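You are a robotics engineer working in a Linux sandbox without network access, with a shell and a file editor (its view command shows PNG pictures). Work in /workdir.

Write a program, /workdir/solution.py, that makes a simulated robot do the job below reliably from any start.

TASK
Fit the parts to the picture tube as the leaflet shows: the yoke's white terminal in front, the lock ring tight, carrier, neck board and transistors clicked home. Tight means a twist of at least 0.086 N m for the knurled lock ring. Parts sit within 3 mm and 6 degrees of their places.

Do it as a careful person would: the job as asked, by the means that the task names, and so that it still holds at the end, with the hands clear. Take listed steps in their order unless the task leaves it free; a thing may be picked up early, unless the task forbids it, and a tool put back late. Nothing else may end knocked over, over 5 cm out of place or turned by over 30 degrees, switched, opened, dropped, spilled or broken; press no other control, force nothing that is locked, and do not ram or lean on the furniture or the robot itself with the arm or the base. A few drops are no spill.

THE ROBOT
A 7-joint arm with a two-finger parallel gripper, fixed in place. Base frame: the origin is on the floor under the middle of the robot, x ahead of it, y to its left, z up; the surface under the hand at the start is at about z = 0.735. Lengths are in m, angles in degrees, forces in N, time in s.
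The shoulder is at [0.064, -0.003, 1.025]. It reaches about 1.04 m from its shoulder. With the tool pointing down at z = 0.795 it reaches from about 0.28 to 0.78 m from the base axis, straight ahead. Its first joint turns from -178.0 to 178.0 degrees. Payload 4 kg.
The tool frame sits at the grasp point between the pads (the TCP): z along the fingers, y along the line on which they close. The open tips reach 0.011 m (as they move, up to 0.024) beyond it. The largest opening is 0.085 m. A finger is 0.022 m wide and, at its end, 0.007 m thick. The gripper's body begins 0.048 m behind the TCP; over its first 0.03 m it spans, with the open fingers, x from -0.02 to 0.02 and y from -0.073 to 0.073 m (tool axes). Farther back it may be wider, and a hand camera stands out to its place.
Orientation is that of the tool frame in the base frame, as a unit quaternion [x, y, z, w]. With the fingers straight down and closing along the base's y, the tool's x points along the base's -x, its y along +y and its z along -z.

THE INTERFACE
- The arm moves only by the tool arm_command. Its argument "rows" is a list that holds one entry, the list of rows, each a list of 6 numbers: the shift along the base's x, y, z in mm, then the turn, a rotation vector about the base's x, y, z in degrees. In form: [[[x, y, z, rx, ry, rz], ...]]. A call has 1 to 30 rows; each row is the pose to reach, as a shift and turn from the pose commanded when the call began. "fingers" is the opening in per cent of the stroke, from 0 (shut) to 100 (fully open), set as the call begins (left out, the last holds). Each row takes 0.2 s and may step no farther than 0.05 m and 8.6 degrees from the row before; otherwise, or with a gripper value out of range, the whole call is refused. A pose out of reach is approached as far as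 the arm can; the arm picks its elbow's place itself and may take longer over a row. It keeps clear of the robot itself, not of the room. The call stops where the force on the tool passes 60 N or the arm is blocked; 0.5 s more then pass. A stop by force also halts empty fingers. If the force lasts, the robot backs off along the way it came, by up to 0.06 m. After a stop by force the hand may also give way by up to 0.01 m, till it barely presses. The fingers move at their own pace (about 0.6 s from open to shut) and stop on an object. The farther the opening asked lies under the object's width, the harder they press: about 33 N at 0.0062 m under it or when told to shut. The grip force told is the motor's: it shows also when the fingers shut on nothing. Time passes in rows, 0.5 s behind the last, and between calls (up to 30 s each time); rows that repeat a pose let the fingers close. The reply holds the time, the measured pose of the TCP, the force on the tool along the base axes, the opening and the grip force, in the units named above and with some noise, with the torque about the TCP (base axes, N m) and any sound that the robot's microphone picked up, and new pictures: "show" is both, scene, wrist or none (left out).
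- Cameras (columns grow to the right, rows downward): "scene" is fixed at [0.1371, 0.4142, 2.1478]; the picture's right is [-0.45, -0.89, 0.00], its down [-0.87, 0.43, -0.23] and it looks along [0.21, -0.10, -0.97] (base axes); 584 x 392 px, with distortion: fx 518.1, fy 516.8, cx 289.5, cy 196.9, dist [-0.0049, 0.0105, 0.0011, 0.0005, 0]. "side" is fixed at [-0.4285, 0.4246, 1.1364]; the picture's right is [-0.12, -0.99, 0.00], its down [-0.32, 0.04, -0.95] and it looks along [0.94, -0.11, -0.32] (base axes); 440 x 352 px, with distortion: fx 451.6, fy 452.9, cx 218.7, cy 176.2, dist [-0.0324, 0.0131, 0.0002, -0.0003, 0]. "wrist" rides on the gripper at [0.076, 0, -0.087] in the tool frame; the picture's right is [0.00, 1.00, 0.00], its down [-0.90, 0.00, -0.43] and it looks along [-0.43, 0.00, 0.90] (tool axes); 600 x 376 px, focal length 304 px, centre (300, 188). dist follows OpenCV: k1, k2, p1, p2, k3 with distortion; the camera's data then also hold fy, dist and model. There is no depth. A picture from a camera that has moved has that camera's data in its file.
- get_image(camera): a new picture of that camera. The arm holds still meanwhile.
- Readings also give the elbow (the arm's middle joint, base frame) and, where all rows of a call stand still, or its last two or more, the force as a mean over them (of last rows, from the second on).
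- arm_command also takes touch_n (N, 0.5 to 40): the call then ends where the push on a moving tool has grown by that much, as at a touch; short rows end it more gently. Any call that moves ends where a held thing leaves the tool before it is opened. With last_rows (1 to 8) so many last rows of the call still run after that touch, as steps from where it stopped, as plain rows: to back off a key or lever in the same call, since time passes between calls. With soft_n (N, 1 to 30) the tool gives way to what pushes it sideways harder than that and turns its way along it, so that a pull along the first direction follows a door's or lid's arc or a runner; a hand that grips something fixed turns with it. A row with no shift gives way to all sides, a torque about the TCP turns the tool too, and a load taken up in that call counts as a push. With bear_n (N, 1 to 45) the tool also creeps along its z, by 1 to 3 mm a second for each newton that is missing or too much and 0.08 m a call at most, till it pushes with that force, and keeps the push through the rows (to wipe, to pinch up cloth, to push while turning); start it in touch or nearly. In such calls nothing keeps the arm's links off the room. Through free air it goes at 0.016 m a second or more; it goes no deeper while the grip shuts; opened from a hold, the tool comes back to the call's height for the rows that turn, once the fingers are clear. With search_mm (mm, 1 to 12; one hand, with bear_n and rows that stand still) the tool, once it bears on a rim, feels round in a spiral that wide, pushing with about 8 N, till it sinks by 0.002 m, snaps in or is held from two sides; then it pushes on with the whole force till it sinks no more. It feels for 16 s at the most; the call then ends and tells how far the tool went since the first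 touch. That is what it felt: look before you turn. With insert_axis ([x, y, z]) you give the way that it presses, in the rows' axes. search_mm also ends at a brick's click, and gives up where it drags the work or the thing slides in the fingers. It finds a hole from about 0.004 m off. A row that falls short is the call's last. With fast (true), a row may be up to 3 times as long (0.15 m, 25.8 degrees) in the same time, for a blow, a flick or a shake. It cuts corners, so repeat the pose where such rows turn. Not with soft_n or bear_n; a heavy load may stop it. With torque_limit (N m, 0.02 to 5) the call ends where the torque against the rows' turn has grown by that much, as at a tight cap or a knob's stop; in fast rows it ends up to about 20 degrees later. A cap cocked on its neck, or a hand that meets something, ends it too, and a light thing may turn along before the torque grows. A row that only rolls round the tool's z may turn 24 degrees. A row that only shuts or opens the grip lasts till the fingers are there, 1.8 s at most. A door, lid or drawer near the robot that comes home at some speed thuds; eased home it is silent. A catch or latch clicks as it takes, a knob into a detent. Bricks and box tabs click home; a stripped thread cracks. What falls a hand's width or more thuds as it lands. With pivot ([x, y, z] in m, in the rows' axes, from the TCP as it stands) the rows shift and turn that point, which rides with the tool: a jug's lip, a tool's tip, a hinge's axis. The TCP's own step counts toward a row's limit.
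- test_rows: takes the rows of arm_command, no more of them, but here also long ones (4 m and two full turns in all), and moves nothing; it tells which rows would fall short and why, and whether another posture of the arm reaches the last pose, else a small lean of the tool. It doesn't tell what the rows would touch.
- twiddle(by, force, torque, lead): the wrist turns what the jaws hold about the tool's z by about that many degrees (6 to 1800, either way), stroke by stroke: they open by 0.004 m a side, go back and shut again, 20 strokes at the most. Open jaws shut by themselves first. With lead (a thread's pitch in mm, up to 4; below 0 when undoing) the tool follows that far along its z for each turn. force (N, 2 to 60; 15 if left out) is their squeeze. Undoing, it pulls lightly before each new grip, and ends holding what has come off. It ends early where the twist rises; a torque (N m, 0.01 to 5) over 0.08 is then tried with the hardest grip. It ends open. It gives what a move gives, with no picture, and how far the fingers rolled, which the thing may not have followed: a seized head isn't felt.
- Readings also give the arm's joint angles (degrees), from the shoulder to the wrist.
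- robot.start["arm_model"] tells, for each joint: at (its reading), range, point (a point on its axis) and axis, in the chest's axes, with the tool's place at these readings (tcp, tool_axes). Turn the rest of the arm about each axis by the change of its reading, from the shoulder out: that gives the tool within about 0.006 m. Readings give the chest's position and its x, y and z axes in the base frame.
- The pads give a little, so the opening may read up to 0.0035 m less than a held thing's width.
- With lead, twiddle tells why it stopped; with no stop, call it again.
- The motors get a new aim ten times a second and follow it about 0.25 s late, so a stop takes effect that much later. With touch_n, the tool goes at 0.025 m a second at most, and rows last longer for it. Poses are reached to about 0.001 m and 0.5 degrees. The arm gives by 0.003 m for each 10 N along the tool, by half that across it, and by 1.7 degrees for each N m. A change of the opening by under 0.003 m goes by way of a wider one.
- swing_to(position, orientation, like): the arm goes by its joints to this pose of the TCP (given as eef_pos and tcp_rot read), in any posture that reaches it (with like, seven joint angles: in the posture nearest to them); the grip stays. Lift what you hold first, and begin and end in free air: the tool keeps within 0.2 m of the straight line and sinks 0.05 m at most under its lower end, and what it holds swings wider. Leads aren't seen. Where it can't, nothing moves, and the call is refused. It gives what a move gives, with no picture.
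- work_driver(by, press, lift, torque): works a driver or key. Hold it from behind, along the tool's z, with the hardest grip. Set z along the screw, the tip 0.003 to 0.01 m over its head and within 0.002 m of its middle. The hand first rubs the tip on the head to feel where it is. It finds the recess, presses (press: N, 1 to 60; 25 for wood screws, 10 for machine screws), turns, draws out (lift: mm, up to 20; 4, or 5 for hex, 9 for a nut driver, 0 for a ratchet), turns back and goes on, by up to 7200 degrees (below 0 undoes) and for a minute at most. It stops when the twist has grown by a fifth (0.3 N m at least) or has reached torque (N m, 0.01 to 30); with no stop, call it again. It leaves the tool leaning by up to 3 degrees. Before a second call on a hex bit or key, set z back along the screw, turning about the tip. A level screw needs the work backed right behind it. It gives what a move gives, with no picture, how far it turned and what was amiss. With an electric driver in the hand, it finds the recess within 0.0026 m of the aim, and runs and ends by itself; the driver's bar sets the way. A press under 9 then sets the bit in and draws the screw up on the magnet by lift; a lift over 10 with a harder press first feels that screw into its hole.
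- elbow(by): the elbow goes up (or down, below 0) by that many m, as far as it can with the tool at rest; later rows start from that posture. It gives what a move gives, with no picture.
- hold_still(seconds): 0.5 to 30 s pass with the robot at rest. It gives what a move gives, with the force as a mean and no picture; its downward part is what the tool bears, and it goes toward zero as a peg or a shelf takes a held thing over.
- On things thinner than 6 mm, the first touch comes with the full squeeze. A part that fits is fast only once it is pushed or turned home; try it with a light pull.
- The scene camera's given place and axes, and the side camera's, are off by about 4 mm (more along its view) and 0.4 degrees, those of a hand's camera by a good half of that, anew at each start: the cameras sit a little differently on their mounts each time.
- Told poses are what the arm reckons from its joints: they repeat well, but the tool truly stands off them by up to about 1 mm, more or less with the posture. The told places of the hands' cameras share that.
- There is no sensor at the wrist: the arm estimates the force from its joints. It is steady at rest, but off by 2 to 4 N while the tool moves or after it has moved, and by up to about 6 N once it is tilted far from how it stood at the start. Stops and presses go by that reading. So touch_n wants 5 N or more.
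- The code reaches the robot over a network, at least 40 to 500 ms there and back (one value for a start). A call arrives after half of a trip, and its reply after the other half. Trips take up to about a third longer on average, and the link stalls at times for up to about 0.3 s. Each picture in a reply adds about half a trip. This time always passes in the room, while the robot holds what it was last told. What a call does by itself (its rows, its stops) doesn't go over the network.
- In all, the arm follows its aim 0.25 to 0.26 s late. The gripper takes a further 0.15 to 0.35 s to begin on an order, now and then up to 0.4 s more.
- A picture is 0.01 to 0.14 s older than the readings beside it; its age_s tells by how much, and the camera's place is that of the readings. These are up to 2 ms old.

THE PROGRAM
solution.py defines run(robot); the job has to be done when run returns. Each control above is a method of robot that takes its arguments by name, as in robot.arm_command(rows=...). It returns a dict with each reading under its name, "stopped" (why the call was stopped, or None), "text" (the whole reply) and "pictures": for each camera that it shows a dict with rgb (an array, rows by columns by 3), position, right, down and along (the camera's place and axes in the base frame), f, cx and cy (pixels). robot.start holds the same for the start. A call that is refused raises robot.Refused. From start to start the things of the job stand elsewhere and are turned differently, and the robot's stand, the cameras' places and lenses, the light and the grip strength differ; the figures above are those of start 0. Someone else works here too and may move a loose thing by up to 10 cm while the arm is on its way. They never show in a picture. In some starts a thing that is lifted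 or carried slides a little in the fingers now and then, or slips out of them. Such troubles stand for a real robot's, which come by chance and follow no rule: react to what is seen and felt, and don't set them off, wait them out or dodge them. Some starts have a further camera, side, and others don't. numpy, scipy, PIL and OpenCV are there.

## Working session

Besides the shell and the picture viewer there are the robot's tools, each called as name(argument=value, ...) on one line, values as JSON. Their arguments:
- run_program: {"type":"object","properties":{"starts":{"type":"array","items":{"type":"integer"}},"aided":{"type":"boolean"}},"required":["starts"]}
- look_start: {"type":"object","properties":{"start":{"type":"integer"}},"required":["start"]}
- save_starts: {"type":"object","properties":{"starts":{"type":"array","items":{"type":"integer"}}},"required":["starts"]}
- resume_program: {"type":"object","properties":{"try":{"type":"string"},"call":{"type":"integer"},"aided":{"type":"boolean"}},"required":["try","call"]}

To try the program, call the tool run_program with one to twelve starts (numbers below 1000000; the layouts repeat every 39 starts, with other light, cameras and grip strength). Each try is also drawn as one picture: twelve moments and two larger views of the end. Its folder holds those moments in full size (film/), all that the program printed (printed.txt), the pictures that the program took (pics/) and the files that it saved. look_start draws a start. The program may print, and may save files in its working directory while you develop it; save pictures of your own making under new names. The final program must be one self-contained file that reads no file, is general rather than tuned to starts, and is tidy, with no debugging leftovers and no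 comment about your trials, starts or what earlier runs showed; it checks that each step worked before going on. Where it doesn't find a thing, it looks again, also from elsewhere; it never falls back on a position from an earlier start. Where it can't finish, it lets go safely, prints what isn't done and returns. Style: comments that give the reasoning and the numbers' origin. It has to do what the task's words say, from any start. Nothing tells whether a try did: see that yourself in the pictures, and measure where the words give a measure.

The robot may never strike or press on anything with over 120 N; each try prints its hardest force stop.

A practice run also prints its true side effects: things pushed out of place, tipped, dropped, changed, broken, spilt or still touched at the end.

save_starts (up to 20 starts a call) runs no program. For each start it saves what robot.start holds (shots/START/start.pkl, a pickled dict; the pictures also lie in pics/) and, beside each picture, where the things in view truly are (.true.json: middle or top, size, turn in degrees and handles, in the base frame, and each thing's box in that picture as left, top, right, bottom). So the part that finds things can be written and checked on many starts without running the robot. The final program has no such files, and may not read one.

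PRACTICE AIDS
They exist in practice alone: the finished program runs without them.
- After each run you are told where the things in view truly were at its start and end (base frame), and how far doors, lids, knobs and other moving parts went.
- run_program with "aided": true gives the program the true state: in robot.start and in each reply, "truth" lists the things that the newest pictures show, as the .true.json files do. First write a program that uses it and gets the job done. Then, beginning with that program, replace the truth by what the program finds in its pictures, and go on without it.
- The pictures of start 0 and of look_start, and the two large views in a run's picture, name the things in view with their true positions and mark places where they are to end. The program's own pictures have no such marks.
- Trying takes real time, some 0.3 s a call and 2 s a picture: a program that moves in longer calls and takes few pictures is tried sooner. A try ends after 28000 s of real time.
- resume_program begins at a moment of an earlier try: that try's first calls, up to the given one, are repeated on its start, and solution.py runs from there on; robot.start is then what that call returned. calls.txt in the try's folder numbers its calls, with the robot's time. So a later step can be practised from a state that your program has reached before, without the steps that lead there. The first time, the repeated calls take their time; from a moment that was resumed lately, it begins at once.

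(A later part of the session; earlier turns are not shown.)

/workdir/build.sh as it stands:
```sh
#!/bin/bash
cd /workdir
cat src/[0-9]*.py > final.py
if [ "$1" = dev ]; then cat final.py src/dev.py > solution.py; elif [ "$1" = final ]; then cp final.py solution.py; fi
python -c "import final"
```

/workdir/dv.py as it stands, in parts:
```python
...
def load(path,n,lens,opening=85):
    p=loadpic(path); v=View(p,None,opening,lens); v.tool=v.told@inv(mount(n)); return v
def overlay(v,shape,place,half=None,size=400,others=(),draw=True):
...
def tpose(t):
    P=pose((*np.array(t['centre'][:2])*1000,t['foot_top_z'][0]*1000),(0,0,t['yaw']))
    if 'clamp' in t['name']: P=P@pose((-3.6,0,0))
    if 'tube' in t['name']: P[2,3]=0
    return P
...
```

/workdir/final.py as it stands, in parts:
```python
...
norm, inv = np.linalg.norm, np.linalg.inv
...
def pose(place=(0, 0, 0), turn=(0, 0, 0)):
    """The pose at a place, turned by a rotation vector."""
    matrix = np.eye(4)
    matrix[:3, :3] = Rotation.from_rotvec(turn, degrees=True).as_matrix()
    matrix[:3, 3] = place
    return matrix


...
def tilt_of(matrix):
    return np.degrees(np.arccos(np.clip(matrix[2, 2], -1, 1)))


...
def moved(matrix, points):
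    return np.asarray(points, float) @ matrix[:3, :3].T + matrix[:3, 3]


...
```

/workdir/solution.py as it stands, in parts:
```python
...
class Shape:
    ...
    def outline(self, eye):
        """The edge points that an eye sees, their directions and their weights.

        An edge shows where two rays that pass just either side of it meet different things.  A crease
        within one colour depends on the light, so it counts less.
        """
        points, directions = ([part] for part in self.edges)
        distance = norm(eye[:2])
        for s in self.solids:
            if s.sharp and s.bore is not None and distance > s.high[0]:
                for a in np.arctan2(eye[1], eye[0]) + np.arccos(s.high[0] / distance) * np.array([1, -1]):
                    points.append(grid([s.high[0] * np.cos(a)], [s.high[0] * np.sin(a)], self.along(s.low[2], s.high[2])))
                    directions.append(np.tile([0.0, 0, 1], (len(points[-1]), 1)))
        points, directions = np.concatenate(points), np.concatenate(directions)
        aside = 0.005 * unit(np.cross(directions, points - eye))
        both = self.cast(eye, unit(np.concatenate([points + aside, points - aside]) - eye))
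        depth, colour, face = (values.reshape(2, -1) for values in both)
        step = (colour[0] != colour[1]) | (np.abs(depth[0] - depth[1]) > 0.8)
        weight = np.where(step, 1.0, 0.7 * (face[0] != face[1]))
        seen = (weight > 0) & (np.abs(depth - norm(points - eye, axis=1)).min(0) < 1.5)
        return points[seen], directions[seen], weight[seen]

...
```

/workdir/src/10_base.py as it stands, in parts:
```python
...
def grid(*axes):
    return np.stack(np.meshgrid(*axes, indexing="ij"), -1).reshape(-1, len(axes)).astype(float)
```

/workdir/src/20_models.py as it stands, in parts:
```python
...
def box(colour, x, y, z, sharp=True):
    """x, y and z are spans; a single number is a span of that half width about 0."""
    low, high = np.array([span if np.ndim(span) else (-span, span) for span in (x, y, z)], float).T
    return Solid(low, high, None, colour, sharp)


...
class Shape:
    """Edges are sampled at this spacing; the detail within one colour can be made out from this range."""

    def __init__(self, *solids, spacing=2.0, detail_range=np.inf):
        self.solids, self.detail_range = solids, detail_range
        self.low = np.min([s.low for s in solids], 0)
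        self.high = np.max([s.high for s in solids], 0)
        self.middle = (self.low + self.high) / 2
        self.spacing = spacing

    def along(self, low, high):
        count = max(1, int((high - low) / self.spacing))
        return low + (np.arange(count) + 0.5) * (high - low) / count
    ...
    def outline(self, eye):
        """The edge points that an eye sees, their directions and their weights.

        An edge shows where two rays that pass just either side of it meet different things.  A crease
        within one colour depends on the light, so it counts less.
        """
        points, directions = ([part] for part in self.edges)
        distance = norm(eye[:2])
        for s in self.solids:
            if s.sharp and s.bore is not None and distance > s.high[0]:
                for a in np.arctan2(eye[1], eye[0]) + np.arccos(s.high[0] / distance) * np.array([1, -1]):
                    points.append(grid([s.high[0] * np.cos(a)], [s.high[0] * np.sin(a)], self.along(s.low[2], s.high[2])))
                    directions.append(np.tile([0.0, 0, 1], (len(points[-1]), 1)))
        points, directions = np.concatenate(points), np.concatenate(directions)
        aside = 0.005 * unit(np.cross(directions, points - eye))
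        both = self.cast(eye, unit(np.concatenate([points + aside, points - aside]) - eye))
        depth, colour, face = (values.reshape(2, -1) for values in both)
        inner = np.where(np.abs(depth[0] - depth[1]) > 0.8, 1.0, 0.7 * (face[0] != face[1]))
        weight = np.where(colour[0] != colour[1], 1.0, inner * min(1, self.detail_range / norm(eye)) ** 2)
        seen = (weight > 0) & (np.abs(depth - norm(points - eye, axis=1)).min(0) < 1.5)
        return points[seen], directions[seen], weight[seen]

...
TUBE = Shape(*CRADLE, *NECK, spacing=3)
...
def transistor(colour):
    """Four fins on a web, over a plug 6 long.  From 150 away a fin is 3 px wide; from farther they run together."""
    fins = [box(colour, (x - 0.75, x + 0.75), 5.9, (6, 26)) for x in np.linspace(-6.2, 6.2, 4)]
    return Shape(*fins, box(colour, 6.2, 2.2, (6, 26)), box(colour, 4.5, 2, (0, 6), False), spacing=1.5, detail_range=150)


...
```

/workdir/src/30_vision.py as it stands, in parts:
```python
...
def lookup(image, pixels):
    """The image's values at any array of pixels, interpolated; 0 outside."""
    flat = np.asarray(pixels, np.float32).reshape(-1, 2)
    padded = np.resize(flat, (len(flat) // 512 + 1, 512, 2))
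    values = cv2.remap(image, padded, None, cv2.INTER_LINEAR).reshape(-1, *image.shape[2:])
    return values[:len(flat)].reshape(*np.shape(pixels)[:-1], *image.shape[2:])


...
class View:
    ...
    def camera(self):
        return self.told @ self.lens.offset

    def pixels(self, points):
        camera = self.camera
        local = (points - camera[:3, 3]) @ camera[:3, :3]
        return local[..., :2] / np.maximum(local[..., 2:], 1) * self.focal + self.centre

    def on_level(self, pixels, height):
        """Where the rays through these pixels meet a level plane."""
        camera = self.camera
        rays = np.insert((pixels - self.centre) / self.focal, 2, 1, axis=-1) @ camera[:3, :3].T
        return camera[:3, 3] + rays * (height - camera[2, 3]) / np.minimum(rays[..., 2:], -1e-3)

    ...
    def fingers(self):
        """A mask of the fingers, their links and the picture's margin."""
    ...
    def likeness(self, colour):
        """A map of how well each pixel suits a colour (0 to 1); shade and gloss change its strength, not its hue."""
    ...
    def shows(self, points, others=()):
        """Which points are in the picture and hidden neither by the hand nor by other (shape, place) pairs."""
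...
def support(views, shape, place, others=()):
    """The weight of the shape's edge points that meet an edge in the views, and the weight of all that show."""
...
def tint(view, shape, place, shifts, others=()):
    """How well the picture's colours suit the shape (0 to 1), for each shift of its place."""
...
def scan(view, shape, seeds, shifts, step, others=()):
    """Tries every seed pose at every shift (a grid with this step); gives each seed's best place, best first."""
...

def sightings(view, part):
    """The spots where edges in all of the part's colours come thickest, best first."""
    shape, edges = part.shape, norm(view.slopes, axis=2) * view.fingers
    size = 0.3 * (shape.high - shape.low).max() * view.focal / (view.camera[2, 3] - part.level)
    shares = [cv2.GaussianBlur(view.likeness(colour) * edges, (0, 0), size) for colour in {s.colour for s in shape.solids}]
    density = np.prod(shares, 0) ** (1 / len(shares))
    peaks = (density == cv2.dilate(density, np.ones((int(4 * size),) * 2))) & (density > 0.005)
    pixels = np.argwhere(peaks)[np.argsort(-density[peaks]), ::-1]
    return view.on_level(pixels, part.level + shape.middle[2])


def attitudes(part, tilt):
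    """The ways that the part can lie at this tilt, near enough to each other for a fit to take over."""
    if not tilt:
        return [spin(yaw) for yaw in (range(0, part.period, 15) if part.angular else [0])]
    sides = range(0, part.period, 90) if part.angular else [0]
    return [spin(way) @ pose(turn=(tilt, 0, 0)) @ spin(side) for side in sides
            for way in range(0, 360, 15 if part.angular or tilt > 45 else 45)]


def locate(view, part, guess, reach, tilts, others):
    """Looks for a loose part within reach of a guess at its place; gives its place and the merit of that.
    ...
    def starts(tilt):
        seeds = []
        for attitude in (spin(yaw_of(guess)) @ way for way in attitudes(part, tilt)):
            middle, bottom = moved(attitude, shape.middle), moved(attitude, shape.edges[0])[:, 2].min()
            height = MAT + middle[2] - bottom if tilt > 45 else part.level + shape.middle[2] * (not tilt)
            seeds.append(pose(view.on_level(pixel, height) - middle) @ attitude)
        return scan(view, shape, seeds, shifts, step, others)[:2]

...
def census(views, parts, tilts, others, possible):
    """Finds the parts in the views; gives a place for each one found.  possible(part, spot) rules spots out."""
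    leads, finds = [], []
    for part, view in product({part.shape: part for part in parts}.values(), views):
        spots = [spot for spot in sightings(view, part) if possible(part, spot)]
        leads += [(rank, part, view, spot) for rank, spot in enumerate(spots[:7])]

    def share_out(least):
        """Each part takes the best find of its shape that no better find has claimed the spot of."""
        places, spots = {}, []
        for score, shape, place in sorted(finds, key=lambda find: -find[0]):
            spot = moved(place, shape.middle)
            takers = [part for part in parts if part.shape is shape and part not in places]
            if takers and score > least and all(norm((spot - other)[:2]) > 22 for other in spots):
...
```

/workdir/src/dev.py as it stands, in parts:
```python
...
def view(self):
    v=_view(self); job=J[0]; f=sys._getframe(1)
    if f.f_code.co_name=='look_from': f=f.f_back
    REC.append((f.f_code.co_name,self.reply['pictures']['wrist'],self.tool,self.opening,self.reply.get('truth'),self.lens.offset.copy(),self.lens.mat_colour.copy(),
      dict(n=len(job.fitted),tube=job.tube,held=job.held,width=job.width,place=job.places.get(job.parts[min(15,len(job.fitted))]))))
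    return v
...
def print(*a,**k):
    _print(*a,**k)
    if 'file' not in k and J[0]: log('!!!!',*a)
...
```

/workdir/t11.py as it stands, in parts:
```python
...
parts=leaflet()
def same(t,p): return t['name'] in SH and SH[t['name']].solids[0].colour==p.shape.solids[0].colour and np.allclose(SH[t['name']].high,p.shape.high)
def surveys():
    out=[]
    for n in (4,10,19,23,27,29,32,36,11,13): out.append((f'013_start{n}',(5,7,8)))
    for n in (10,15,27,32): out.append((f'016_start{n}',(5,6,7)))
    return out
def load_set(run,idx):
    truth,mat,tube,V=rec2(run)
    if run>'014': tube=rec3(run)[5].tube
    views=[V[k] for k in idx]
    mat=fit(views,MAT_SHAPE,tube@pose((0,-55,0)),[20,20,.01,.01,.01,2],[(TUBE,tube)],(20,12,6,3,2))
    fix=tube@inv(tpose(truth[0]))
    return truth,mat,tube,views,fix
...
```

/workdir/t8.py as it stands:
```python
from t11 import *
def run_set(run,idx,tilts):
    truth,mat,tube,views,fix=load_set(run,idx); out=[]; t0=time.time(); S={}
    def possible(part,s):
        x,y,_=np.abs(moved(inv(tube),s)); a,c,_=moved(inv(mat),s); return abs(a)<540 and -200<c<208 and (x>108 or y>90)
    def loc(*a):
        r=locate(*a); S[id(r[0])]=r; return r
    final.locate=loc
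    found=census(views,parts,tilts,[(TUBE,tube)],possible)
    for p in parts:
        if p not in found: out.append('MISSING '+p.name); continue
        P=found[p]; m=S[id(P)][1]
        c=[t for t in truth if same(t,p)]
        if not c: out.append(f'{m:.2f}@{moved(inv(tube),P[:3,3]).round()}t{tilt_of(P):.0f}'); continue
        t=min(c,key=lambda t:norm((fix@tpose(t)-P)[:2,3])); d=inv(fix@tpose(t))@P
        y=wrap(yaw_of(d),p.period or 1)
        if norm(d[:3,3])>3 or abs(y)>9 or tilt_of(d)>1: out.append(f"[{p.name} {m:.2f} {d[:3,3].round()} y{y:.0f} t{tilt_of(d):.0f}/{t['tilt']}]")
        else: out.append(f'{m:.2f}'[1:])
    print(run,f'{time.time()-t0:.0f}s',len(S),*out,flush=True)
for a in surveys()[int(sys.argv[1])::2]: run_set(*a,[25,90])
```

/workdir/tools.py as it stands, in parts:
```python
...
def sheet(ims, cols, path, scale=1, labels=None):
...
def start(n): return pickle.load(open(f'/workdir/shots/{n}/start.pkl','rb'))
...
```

```bash
cd /workdir && cat > t13.py <<'E'
from t11 import *
ims=[];lab=[]
p=parts[1]
for run,idx in surveys():
    truth,mat,tube,views,fix=load_set(run,idx)
    t=[t for t in truth if same(t,p)][0]; T=fix@tpose(t); others=[(TUBE,tube)]
    def possible(part,s):
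        x,y,_=np.abs(moved(inv(tube),s)); a,c,_=moved(inv(mat),s); return abs(a)<540 and -200<c<208 and (x>108 or y>90)
    for k,v in enumerate(views):
        if not v.shows(moved(T,[p.shape.middle]),others)[0]: continue
        sp=[s for s in sightings(v,p) if possible(p,s)]
        d=[norm((s-moved(T,p.shape.middle))[:2]) for s in sp]; r=int(np.argmin(d))
        P,sc=locate(v,p,pose(sp[r]-p.shape.middle),30,[],others); P2,sc2=locate(v,p,pose(sp[r]-p.shape.middle),30,[25,90],others)
        col=tint(v,p.shape,P2,np.zeros((1,3)),others)[0]
        print(run,k,moved(inv(tube),T[:3,3]).round(),t['tilt'],'rank',r,round(d[r]),f'up {sc:.2f} any {sc2:.2f} t{tilt_of(P2):.0f} col {col:.2f}',(P2-T)[:3,3].round())
        im=overlay(v,p.shape,T,half=30,size=160,draw=False)
        c=v.pixels(moved(T,p.shape.middle)); kk=160/60; M=np.array([[kk,0,80-kk*c[0]],[0,kk,80-kk*c[1]]])
        L=cv2.warpAffine((v.likeness('metal')*255).astype(np.uint8),M,(160,160))
        ims.append(np.hstack([im,np.dstack([L]*3)])); lab.append(run[1:]+f' {k}')
sheet(ims,4,'tmp/a.png',1,lab)
E
python t13.py
```

```text
013_start4 1 [439. -31. 732.] 26 rank 2 6 up 0.17 any 0.49 t26 col 0.67 [0. 0. 7.]
013_start4 2 [439. -31. 732.] 26 rank 2 5 up 0.28 any 0.34 t25 col 0.51 [-1. -1.  8.]
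013_start10 1 [ 435. -117.  731.] 35 rank 2 3 up 0.17 any 0.17 t0 col 0.54 [ 1. -8.  4.]
013_start19 2 [369. 116. 746.] 0 rank 2 16 up 0.61 any 0.61 t0 col 0.70 [-2. -2.  0.]
013_start23 2 [272. 131. 746.] 0 rank 2 7 up 0.61 any 0.61 t0 col 0.65 [-2. -0. -0.]
013_start27 0 [  -2. -127.  746.] 0 rank 3 4 up 0.62 any 0.62 t0 col 0.50 [-0. -2. -0.]
013_start27 1 [  -2. -127.  746.] 0 rank 11 3 up 0.29 any 0.29 t0 col 0.21 [-1. -0. -0.]
013_start27 2 [  -2. -127.  746.] 0 rank 7 6 up 0.46 any 0.46 t0 col 0.36 [-1.  0. -0.]
013_start29 1 [468.  61. 735.] 0 rank 2 20 up 0.45 any 0.45 t0 col 0.72 [-8. -1. 11.]
013_start29 2 [468.  61. 735.] 0 rank 2 9 up 0.42 any 0.45 t20 col 0.92 [ 8. -3. -8.]
013_start32 2 [292. 126. 746.] 0 rank 12 89 up 0.09 any 0.09 t0 col 0.11 [-72. -38.   0.]
013_start36 2 [384. 111. 746.] 0 rank 3 11 up 0.63 any 0.63 t0 col 0.56 [-1.  0. -0.]
013_start11 1 [ 357. -204.  746.] 0 rank 2 9 up 0.53 any 0.66 t16 col 0.55 [ 1. -4. -7.]
013_start11 2 [ 357. -204.  746.] 0 rank 2 2 up 0.66 any 0.66 t0 col 0.78 [-1.  0. -0.]
013_start13 2 [145.  93. 746.] 0 rank 6 8 up 0.53 any 0.53 t0 col 0.45 [-1.  1. -0.]
016_start10 1 [ 435. -117.  731.] 35 rank 2 4 up 0.20 any 0.38 t34 col 0.57 [-1.  2. 11.]
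016_start10 2 [ 435. -117.  731.] 35 rank 7 57 up 0.13 any 0.13 t0 col 0.35 [-59.  -9.  15.]
016_start15 1 [491.  47. 735.] 0 rank 1 4 up 0.56 any 0.62 t0 col 0.61 [ 2.  3. -0.]
016_start15 2 [491.  47. 735.] 0 rank 2 7 up 0.53 any 0.57 t0 col 0.74 [ 2.  2. -0.]
016_start27 0 [  -2. -127.  746.] 0 rank 2 3 up 0.62 any 0.62 t0 col 0.50 [-0. -2. -0.]
016_start27 1 [  -2. -127.  746.] 0 rank 9 4 up 0.31 any 0.31 t0 col 0.22 [-2. -0. -0.]
016_start27 2 [  -2. -127.  746.] 0 rank 2 5 up 0.47 any 0.47 t0 col 0.36 [-1. -0. -0.]
016_start32 2 [292. 126. 746.] 0 rank 4 72 up 0.05 any 0.05 t0 col 0.35 [40. -9. -0.]
```

View /workdir/tmp/a.png

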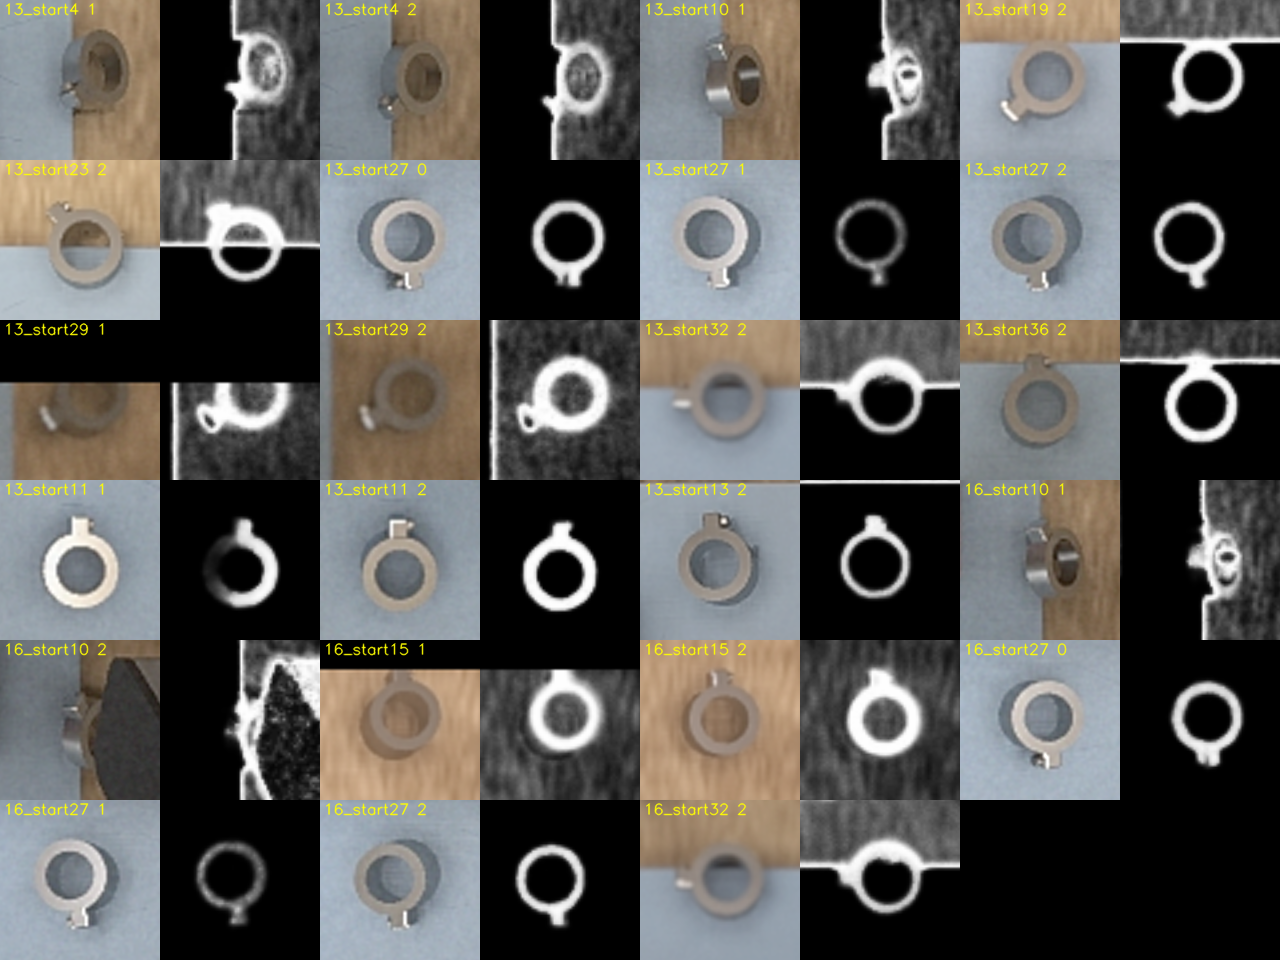

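```bash
cd /workdir && python - <<'E'
import json
for n in range(39):
    T=json.load(open(f'shots/{n}/pics/000_scene.true.json'))['things']
    for t in T:
        if t.get('tilt',0)>2: print(n,t['name'],t['tilt'],t['foot_top_z'])
E
cat > sub.py <<'E'
def sub(path,old,new):
    path={'B':'src/10_base.py','M':'src/20_models.py','V':'src/30_vision.py','A':'src/40_arm.py','J':'src/50_job.py','D':'src/dev.py'}.get(path,path)
    s=open(path).read(); assert s.count(old)==1,(path,old,s.count(old)); open(path,'w').write(s.replace(old,new))
def between(path,a,b,new):
    path={'B':'src/10_base.py','M':'src/20_models.py','V':'src/30_vision.py','A':'src/40_arm.py','J':'src/50_job.py','D':'src/dev.py'}.get(path,path)
    s=open(path).read(); i=s.index(a); j=s.index(b,i) if b else len(s); open(path,'w').write(s[:i]+new+s[j:])
E
python - <<'E'
from sub import *
between('V','def sightings(','def attitudes(','''def sightings(view, part, possible):
    """The possible spots where edges in all of the part's colours come thickest, best first."""
    shape, (rows, columns) = part.shape, view.fingers.shape
    spots = view.on_level(grid(range(rows), range(columns))[:, ::-1], part.level + shape.middle[2]).reshape(rows, columns, 3)
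    edges = norm(view.slopes, axis=2) * view.fingers * possible(part, spots)
    size = 0.3 * (shape.high - shape.low).max() * view.focal / (view.camera[2, 3] - part.level)
    shares = [cv2.GaussianBlur(view.likeness(colour) * edges, (0, 0), size) for colour in {s.colour for s in shape.solids}]
    density = np.prod(shares, 0) ** (1 / len(shares))
    peaks = (density == cv2.dilate(density, np.ones((int(4 * size),) * 2))) & (density > 0.005)
    return spots[peaks][np.argsort(-density[peaks])]


''')
sub('V','''        spots = [spot for spot in sightings(view, part) if possible(part, spot)]
        leads += [(rank, part, view, spot) for rank, spot in enumerate(spots[:7])]''','''        leads += [(rank, part, view, spot) for rank, spot in enumerate(sightings(view, part, possible)[:7])]''')
sub('V','''        return scan(view, shape, seeds, shifts, step, others)[:2]''','''        return scan(view, shape, seeds, shifts, step, others)[:4 if tilt else 2]''')
sub('V','for way in range(0, 360, 15 if part.angular or tilt > 45 else 45)]','for way in range(0, 360, 15 if part.angular or tilt > 45 else 30)]')
for f in ('t8.py','t13.py'):
    sub(f,"x,y,_=np.abs(moved(inv(tube),s)); a,c,_=moved(inv(mat),s); return abs(a)<540 and -200<c<208 and (x>108 or y>90)","x,y,_=np.abs(moved(inv(tube),s)).T; a,c,_=moved(inv(mat),s).T; return ((abs(a)<540)&(-200<c)&(c<208)&((x>108)|(y>90))).T")
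sub('t13.py',"[s for s in sightings(v,p) if possible(p,s)]","sightings(v,p,possible)")
sub('t13.py',"[25,90]","[30]")
sub('t8.py',"[25,90]","[30]")
E
./build.sh; export OMP_NUM_THREADS=1 OPENBLAS_NUM_THREADS=1; python t13.py;  python t8.py 0 > tmp/s0.txt 2>&1 & python t8.py 1 > tmp/s1.txt 2>&1; wait; cat tmp/s0.txt tmp/s1.txt
```

```text
4 yoke clamp 26 [0.732, 0.764]
6 yoke clamp 32 [0.731, 0.766]
10 yoke clamp 35 [0.731, 0.769]
16 yoke clamp 22 [0.733, 0.76]
28 yoke clamp 24 [0.731, 0.762]
34 yoke clamp 27 [0.73, 0.763]
013_start4 1 [439. -31. 732.] 26 rank 2 6 up 0.17 any 0.49 t26 col 0.67 [-0.  0.  7.]
013_start4 2 [439. -31. 732.] 26 rank 2 5 up 0.28 any 0.35 t25 col 0.52 [-0. -0.  8.]
013_start10 1 [ 435. -117.  731.] 35 rank 2 3 up 0.17 any 0.40 t35 col 0.65 [1. 1. 9.]
013_start19 2 [369. 116. 746.] 0 rank 2 14 up 0.61 any 0.61 t0 col 0.70 [-2. -2.  0.]
013_start23 2 [272. 131. 746.] 0 rank 2 4 up 0.61 any 0.61 t0 col 0.65 [-2. -0. -0.]
013_start27 0 [  -2. -127.  746.] 0 rank 5 4 up 0.62 any 0.62 t0 col 0.50 [-0. -2. -0.]
013_start27 1 [  -2. -127.  746.] 0 rank 16 4 up 0.29 any 0.29 t0 col 0.21 [-1. -0. -0.]
013_start27 2 [  -2. -127.  746.] 0 rank 7 6 up 0.46 any 0.46 t0 col 0.36 [-1.  0. -0.]
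013_start29 1 [468.  61. 735.] 0 rank 2 20 up 0.45 any 0.45 t0 col 0.72 [-8. -1. 11.]
013_start29 2 [468.  61. 735.] 0 rank 2 9 up 0.42 any 0.43 t0 col 0.78 [ 0. -0.  0.]
013_start32 2 [292. 126. 746.] 0 rank 2 10 up 0.43 any 0.50 t18 col 0.69 [  5.   7. -15.]
013_start36 2 [384. 111. 746.] 0 rank 3 11 up 0.63 any 0.63 t0 col 0.56 [-1.  0. -0.]
013_start11 1 [ 357. -204.  746.] 0 rank 2 9 up 0.53 any 0.66 t16 col 0.55 [ 1. -4. -7.]
013_start11 2 [ 357. -204.  746.] 0 rank 2 2 up 0.66 any 0.66 t0 col 0.78 [-1.  0. -0.]
013_start13 2 [145.  93. 746.] 0 rank 6 8 up 0.53 any 0.53 t0 col 0.45 [-1.  1. -0.]
016_start10 1 [ 435. -117.  731.] 35 rank 2 4 up 0.20 any 0.38 t34 col 0.57 [-1.  2. 11.]
016_start10 2 [ 435. -117.  731.] 35 rank 12 57 up 0.13 any 0.13 t0 col 0.35 [-59.  -9.  15.]
016_start15 1 [491.  47. 735.] 0 rank 1 4 up 0.56 any 0.62 t0 col 0.61 [ 2.  3. -0.]
016_start15 2 [491.  47. 735.] 0 rank 2 7 up 0.53 any 0.57 t0 col 0.74 [ 2.  2. -0.]
016_start27 0 [  -2. -127.  746.] 0 rank 4 3 up 0.62 any 0.62 t0 col 0.50 [-0. -2. -0.]
016_start27 1 [  -2. -127.  746.] 0 rank 16 4 up 0.31 any 0.31 t0 col 0.22 [-2. -0. -0.]
016_start27 2 [  -2. -127.  746.] 0 rank 2 5 up 0.47 any 0.47 t0 col 0.36 [-1. -0. -0.]
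016_start32 2 [292. 126. 746.] 0 rank 2 9 up 0.44 any 0.48 t18 col 0.69 [  5.   7. -15.]
013_start4 24s 170 .72 [clamp 0.49 [ 0. -0.  7.] y17 t26/26] .72 .68 .51 .87 .72 .65 .85 .73 .66 .81 .77 .47 .42 0.42@[365. -71. 752.]t0
013_start19 17s 212 .67 .61 .66 .63 .49 .84 .70 .59 .53 .72 .70 .76 .74 .55 .47 0.38@[365. -72. 752.]t0
013_start27 15s 150 .72 .62 .72 .65 .55 .87 .69 .61 .85 .74 .68 .79 .77 .52 .47 0.40@[364. -70. 752.]t0
013_start32 30s 263 .62 .43 .56 .57 .50 .76 .49 .48 .75 .62 .57 .69 .66 .53 [green transistor 0.33 [ 1.  1. -0.] y4 t6/0] 0.30@[365. -72. 752.]t0
013_start11 14s 180 .72 .66 .70 .60 .52 .85 .68 .61 .67 .73 .66 .76 .70 .50 .45 0.38@[364. -71. 752.]t0
016_start10 15s 138 .73 [clamp 0.38 [ 1.  2. 11.] y1 t34/35] .73 .68 .53 .88 .69 .66 .86 .75 .72 .81 .75 .50 .45 0.41@[365. -71. 752.]t0
016_start27 14s 134 .72 .62 .72 .66 .54 .88 .69 .64 .87 .75 .73 .77 .75 .53 .47 0.39@[364. -71. 752.]t0
013_start10 17s 157 .73 [clamp 0.40 [1. 0. 9.] y73 t35/35] .72 .65 .47 .87 .69 .61 .86 .74 .65 .80 .73 .55 .44 0.32@[370. -65. 735.]t0
013_start23 17s 221 [yoke 0.64 [ 1. -1.  0.] y-135 t0/0] .61 .69 .65 .52 .85 .70 .62 .62 .74 .68 .79 .72 .49 .42 0.36@[365. -72. 752.]t0
013_start29 29s 266 .64 [clamp 0.45 [ 8.  3. 11.] y-167 t0/0] .63 .55 .50 .77 .48 .48 .76 .66 .59 .70 .67 .47 .34 0.35@[365. -69. 752.]t0
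013_start36 22s 160 .72 .63 .71 .63 .51 .86 .70 .67 .85 .72 .68 .76 .74 .50 .40 0.23@[364. -70. 752.]t0
013_start13 14s 129 .73 .53 .71 .70 .50 .87 .73 .63 .86 .75 .71 .82 .76 .55 .43 0.37@[365. -71. 752.]t0
016_start15 16s 203 .63 [clamp 0.56 [-2.  7. 11.] y5 t0/0] .66 .66 .53 .83 .64 .60 .58 .74 .74 .80 .74 .49 .43 0.38@[365. -70. 752.]t0
016_start32 28s 243 .62 .44 .54 .58 .50 .75 .54 .54 .75 .68 .57 .72 .64 .50 [green transistor 0.35 [ 1.  1. -0.] y3 t7/0] 0.26@[365. -71. 752.]t0
```

```bash
cd /workdir && cat > t14.py <<'E'
from t11 import *
ims=[];lab=[]
for run,idx in [s for s in surveys() if s[0] in('013_start36','016_start32','013_start10','013_start29')]:
    truth,mat,tube,views,fix=load_set(run,idx); others=[(TUBE,tube)]
    for p,y in ((parts[14],-110),(parts[15],-71)):
        if p is parts[14]: T=fix@tpose([t for t in truth if same(t,p)][0])
        else: T=tube@pose((365,y,752))
        for v in views[1:]:
            P,sc=locate(v,p,T,6,[],others)
            met,sh=support([v],p.shape,P,others); col=tint(v,p.shape,P,np.zeros((1,3)),others)[0]
            ims.append(overlay(v,p.shape,P,half=16,size=200,draw=False)); ims.append(overlay(v,p.shape,P,half=16,size=200)); lab+=[run,f'{met:.0f}/{sh:.0f} c{col:.2f} {sc:.2f}']
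            print(run,p.name,lookup(v.tones,v.pixels(moved(P,[[0,0,20]])))[0])
sheet(ims,8,'tmp/a.png',1,lab)
E
python t14.py
```

```text
013_start10 green transistor [-0.76 -0.53 -0.36]
013_start10 green transistor [-0.67 -0.53 -0.5 ]
013_start10 blue transistor [-0.34  0.73 -0.29]
013_start10 blue transistor [-0.29  0.64 -0.36]
013_start29 green transistor [-0.79 -0.54 -0.55]
013_start29 green transistor [-0.78 -0.61 -0.83]
013_start29 blue transistor [-0.41  0.75 -0.58]
013_start29 blue transistor [-0.29  0.7  -0.63]
013_start36 green transistor [-0.78 -0.55 -0.45]
013_start36 green transistor [-0.6  -0.52 -0.53]
013_start36 blue transistor [-0.39  0.72 -0.38]
013_start36 blue transistor [-0.26  0.63 -0.31]
016_start32 green transistor [-0.79 -0.52 -0.59]
016_start32 green transistor [-0.62 -0.5  -0.64]
016_start32 blue transistor [-0.37  0.73 -0.52]
016_start32 blue transistor [-0.31  0.68 -0.53]
```

View /workdir/tmp/a.png

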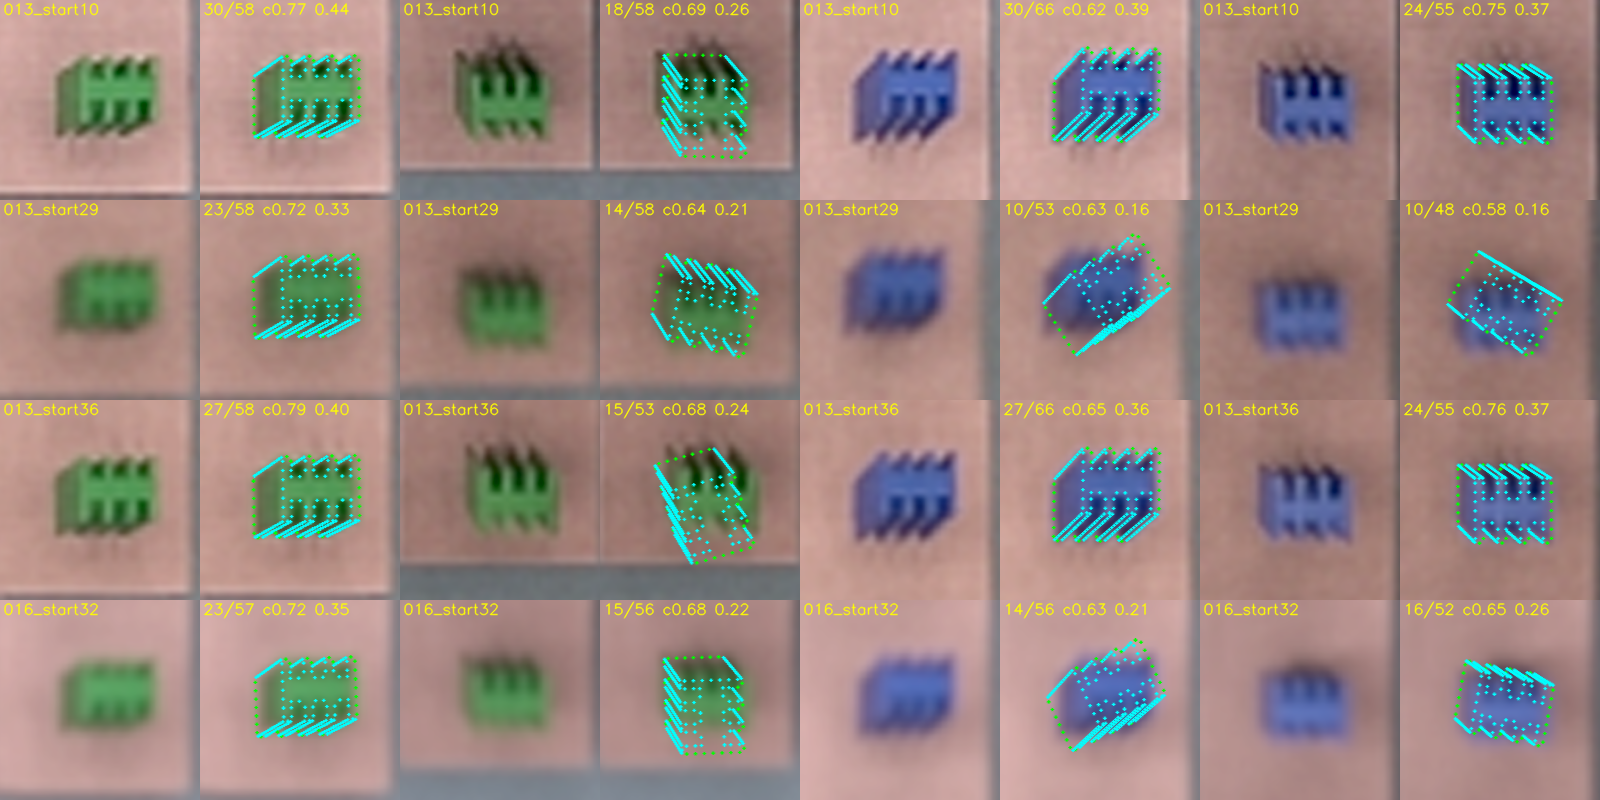

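```bash
cd /workdir && python - <<'E'
from sub import *
sub('M','''    """Edges are sampled at this spacing; the detail within one colour can be made out from this range."""

    def __init__(self, *solids, spacing=2.0, detail_range=np.inf):
        self.solids, self.detail_range = solids, detail_range''','''    """Edges are sampled at this spacing.  From over 250 away, a shape with fine detail looks like its rough one."""

    def __init__(self, *solids, spacing=2.0, rough=None):
        self.solids, self.rough = solids, rough''')
sub('M','''        inner = np.where(np.abs(depth[0] - depth[1]) > 0.8, 1.0, 0.7 * (face[0] != face[1]))
        weight = np.where(colour[0] != colour[1], 1.0, inner * min(1, self.detail_range / norm(eye)) ** 2)
''','''        step = (colour[0] != colour[1]) | (np.abs(depth[0] - depth[1]) > 0.8)
        weight = np.where(step, 1.0, 0.7 * (face[0] != face[1]))
''')
sub('M','''        points, directions = ([part] for part in self.edges)
''','''        if self.rough and norm(eye) > 250:
            return self.rough.outline(eye)
        points, directions = ([part] for part in self.edges)
''')
sub('M','''    """Four fins on a web, over a plug 6 long.  From 150 away a fin is 3 px wide; from farther they run together."""''','''    """Four fins on a web; the plug under them is 6 long."""''')
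sub('M','''box(colour, 4.5, 2, (0, 6), False), spacing=1.5, detail_range=150)''','''box(colour, 4.5, 2, (0, 6), False), spacing=1.5,
                 rough=Shape(box(colour, 6.4, 5, (6, 26)), spacing=1))''')
E
./build.sh; python t14.py >/dev/null
```

```text
(no output)
```

View /workdir/tmp/a.png

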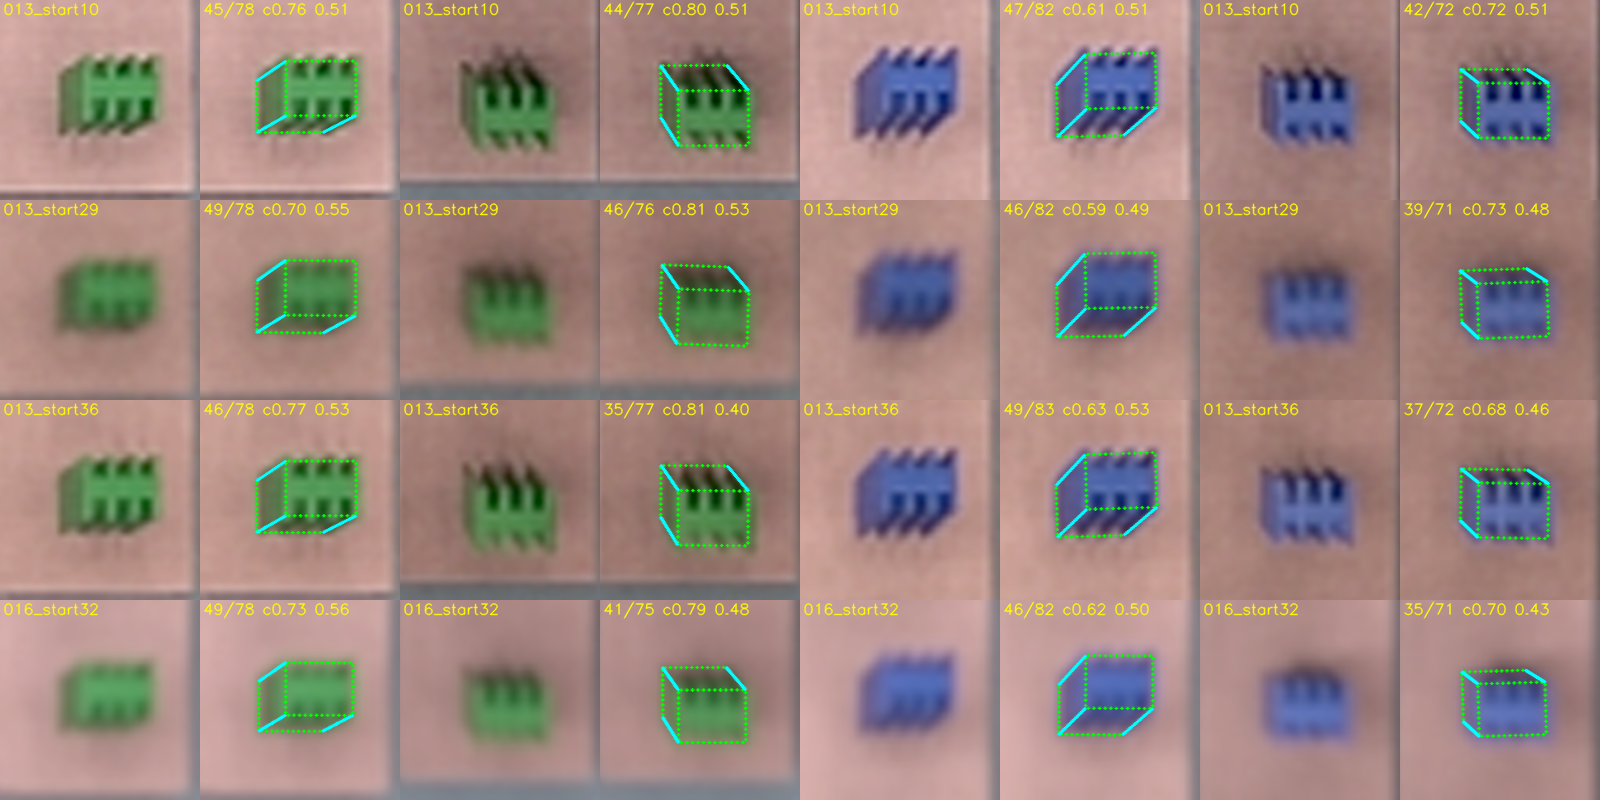

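```bash
cd /workdir && python - <<'E'
import tools
s=tools.start(0); print([k for k in s]); print(s['joint angles']); 
for j in s['arm_model']['joints'] if 'joints' in s['arm_model'] else [s['arm_model']]: print(j)
E
grep -h -i "twist\|rolled\|crack" runs/016_start15/log.txt runs/016_start32/log.txt | cut -c1-260
```

```text
['stopped', 'text', 't', 'eef_pos', 'tcp_rot', 'ft_force', 'ft_torque', 'width', 'finger_force', 'joint angles', 'elbow', 'chest position', 'chest axes', 'pictures', 'arm_model']
[49.5, 15.7, 0.1, 88.6, 0.0, 75.7, 130.7]
{'at': [49.49, 15.7, 0.13, 88.58, -0.03, 75.7, 130.65], 'range': [[-175.0, 175.0], [-126.0, 126.0], [-175.0, 175.0], [2.0, 145.0], [-175.0, 175.0], [-117.0, 117.0], [-175.0, 175.0]], 'point': [[0.06, 0.0, -0.1284], [0.0641, -0.0035, 0.0], [0.1059, 0.0357, 0.2025], [0.1381, 0.0831, 0.4051], [0.2648, 0.2405, 0.3536], [0.3315, 0.3185, 0.3275], [0.3314, 0.3187, 0.16]], 'axis': [[0.0, 0.0, 1.0], [-0.7603, 0.6495, 0.0], [-0.1758, -0.2058, -0.9627], [-0.759, 0.6511, -0.0006], [-0.6311, -0.7354, 0.2467], [-0.7589, 0.6512, -0.0001], [-0.0003, -0.0002, 1.0]], 'slides': [False, False, False, False, False, False, False], 'tcp': [0.3314, 0.3187, 0.018], 'tool_axes': [[-1.0, -0.0003, -0.0003], [-0.0003, 1.0, 0.0002], [0.0003, 0.0002, -1.0]]}
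 539.2      > fingers rolled: 360.0
 571.9      > fingers rolled: 360.0
 604.5      > fingers rolled: 360.0
 626.7      > fingers rolled: 11.0
 626.7      > STOP the twist at the wrist rose to the torque asked for w 60.5 F [1.5, -1.2, 0.6]
 776.4      > fingers rolled: 360.0
 809.2      > fingers rolled: 360.0
 842.3      > fingers rolled: 360.0
 864.8      > fingers rolled: 2.0
 864.8      > STOP the twist at the wrist rose to the torque asked for w 61.6 F [1.2, 1.4, 1.9]
```

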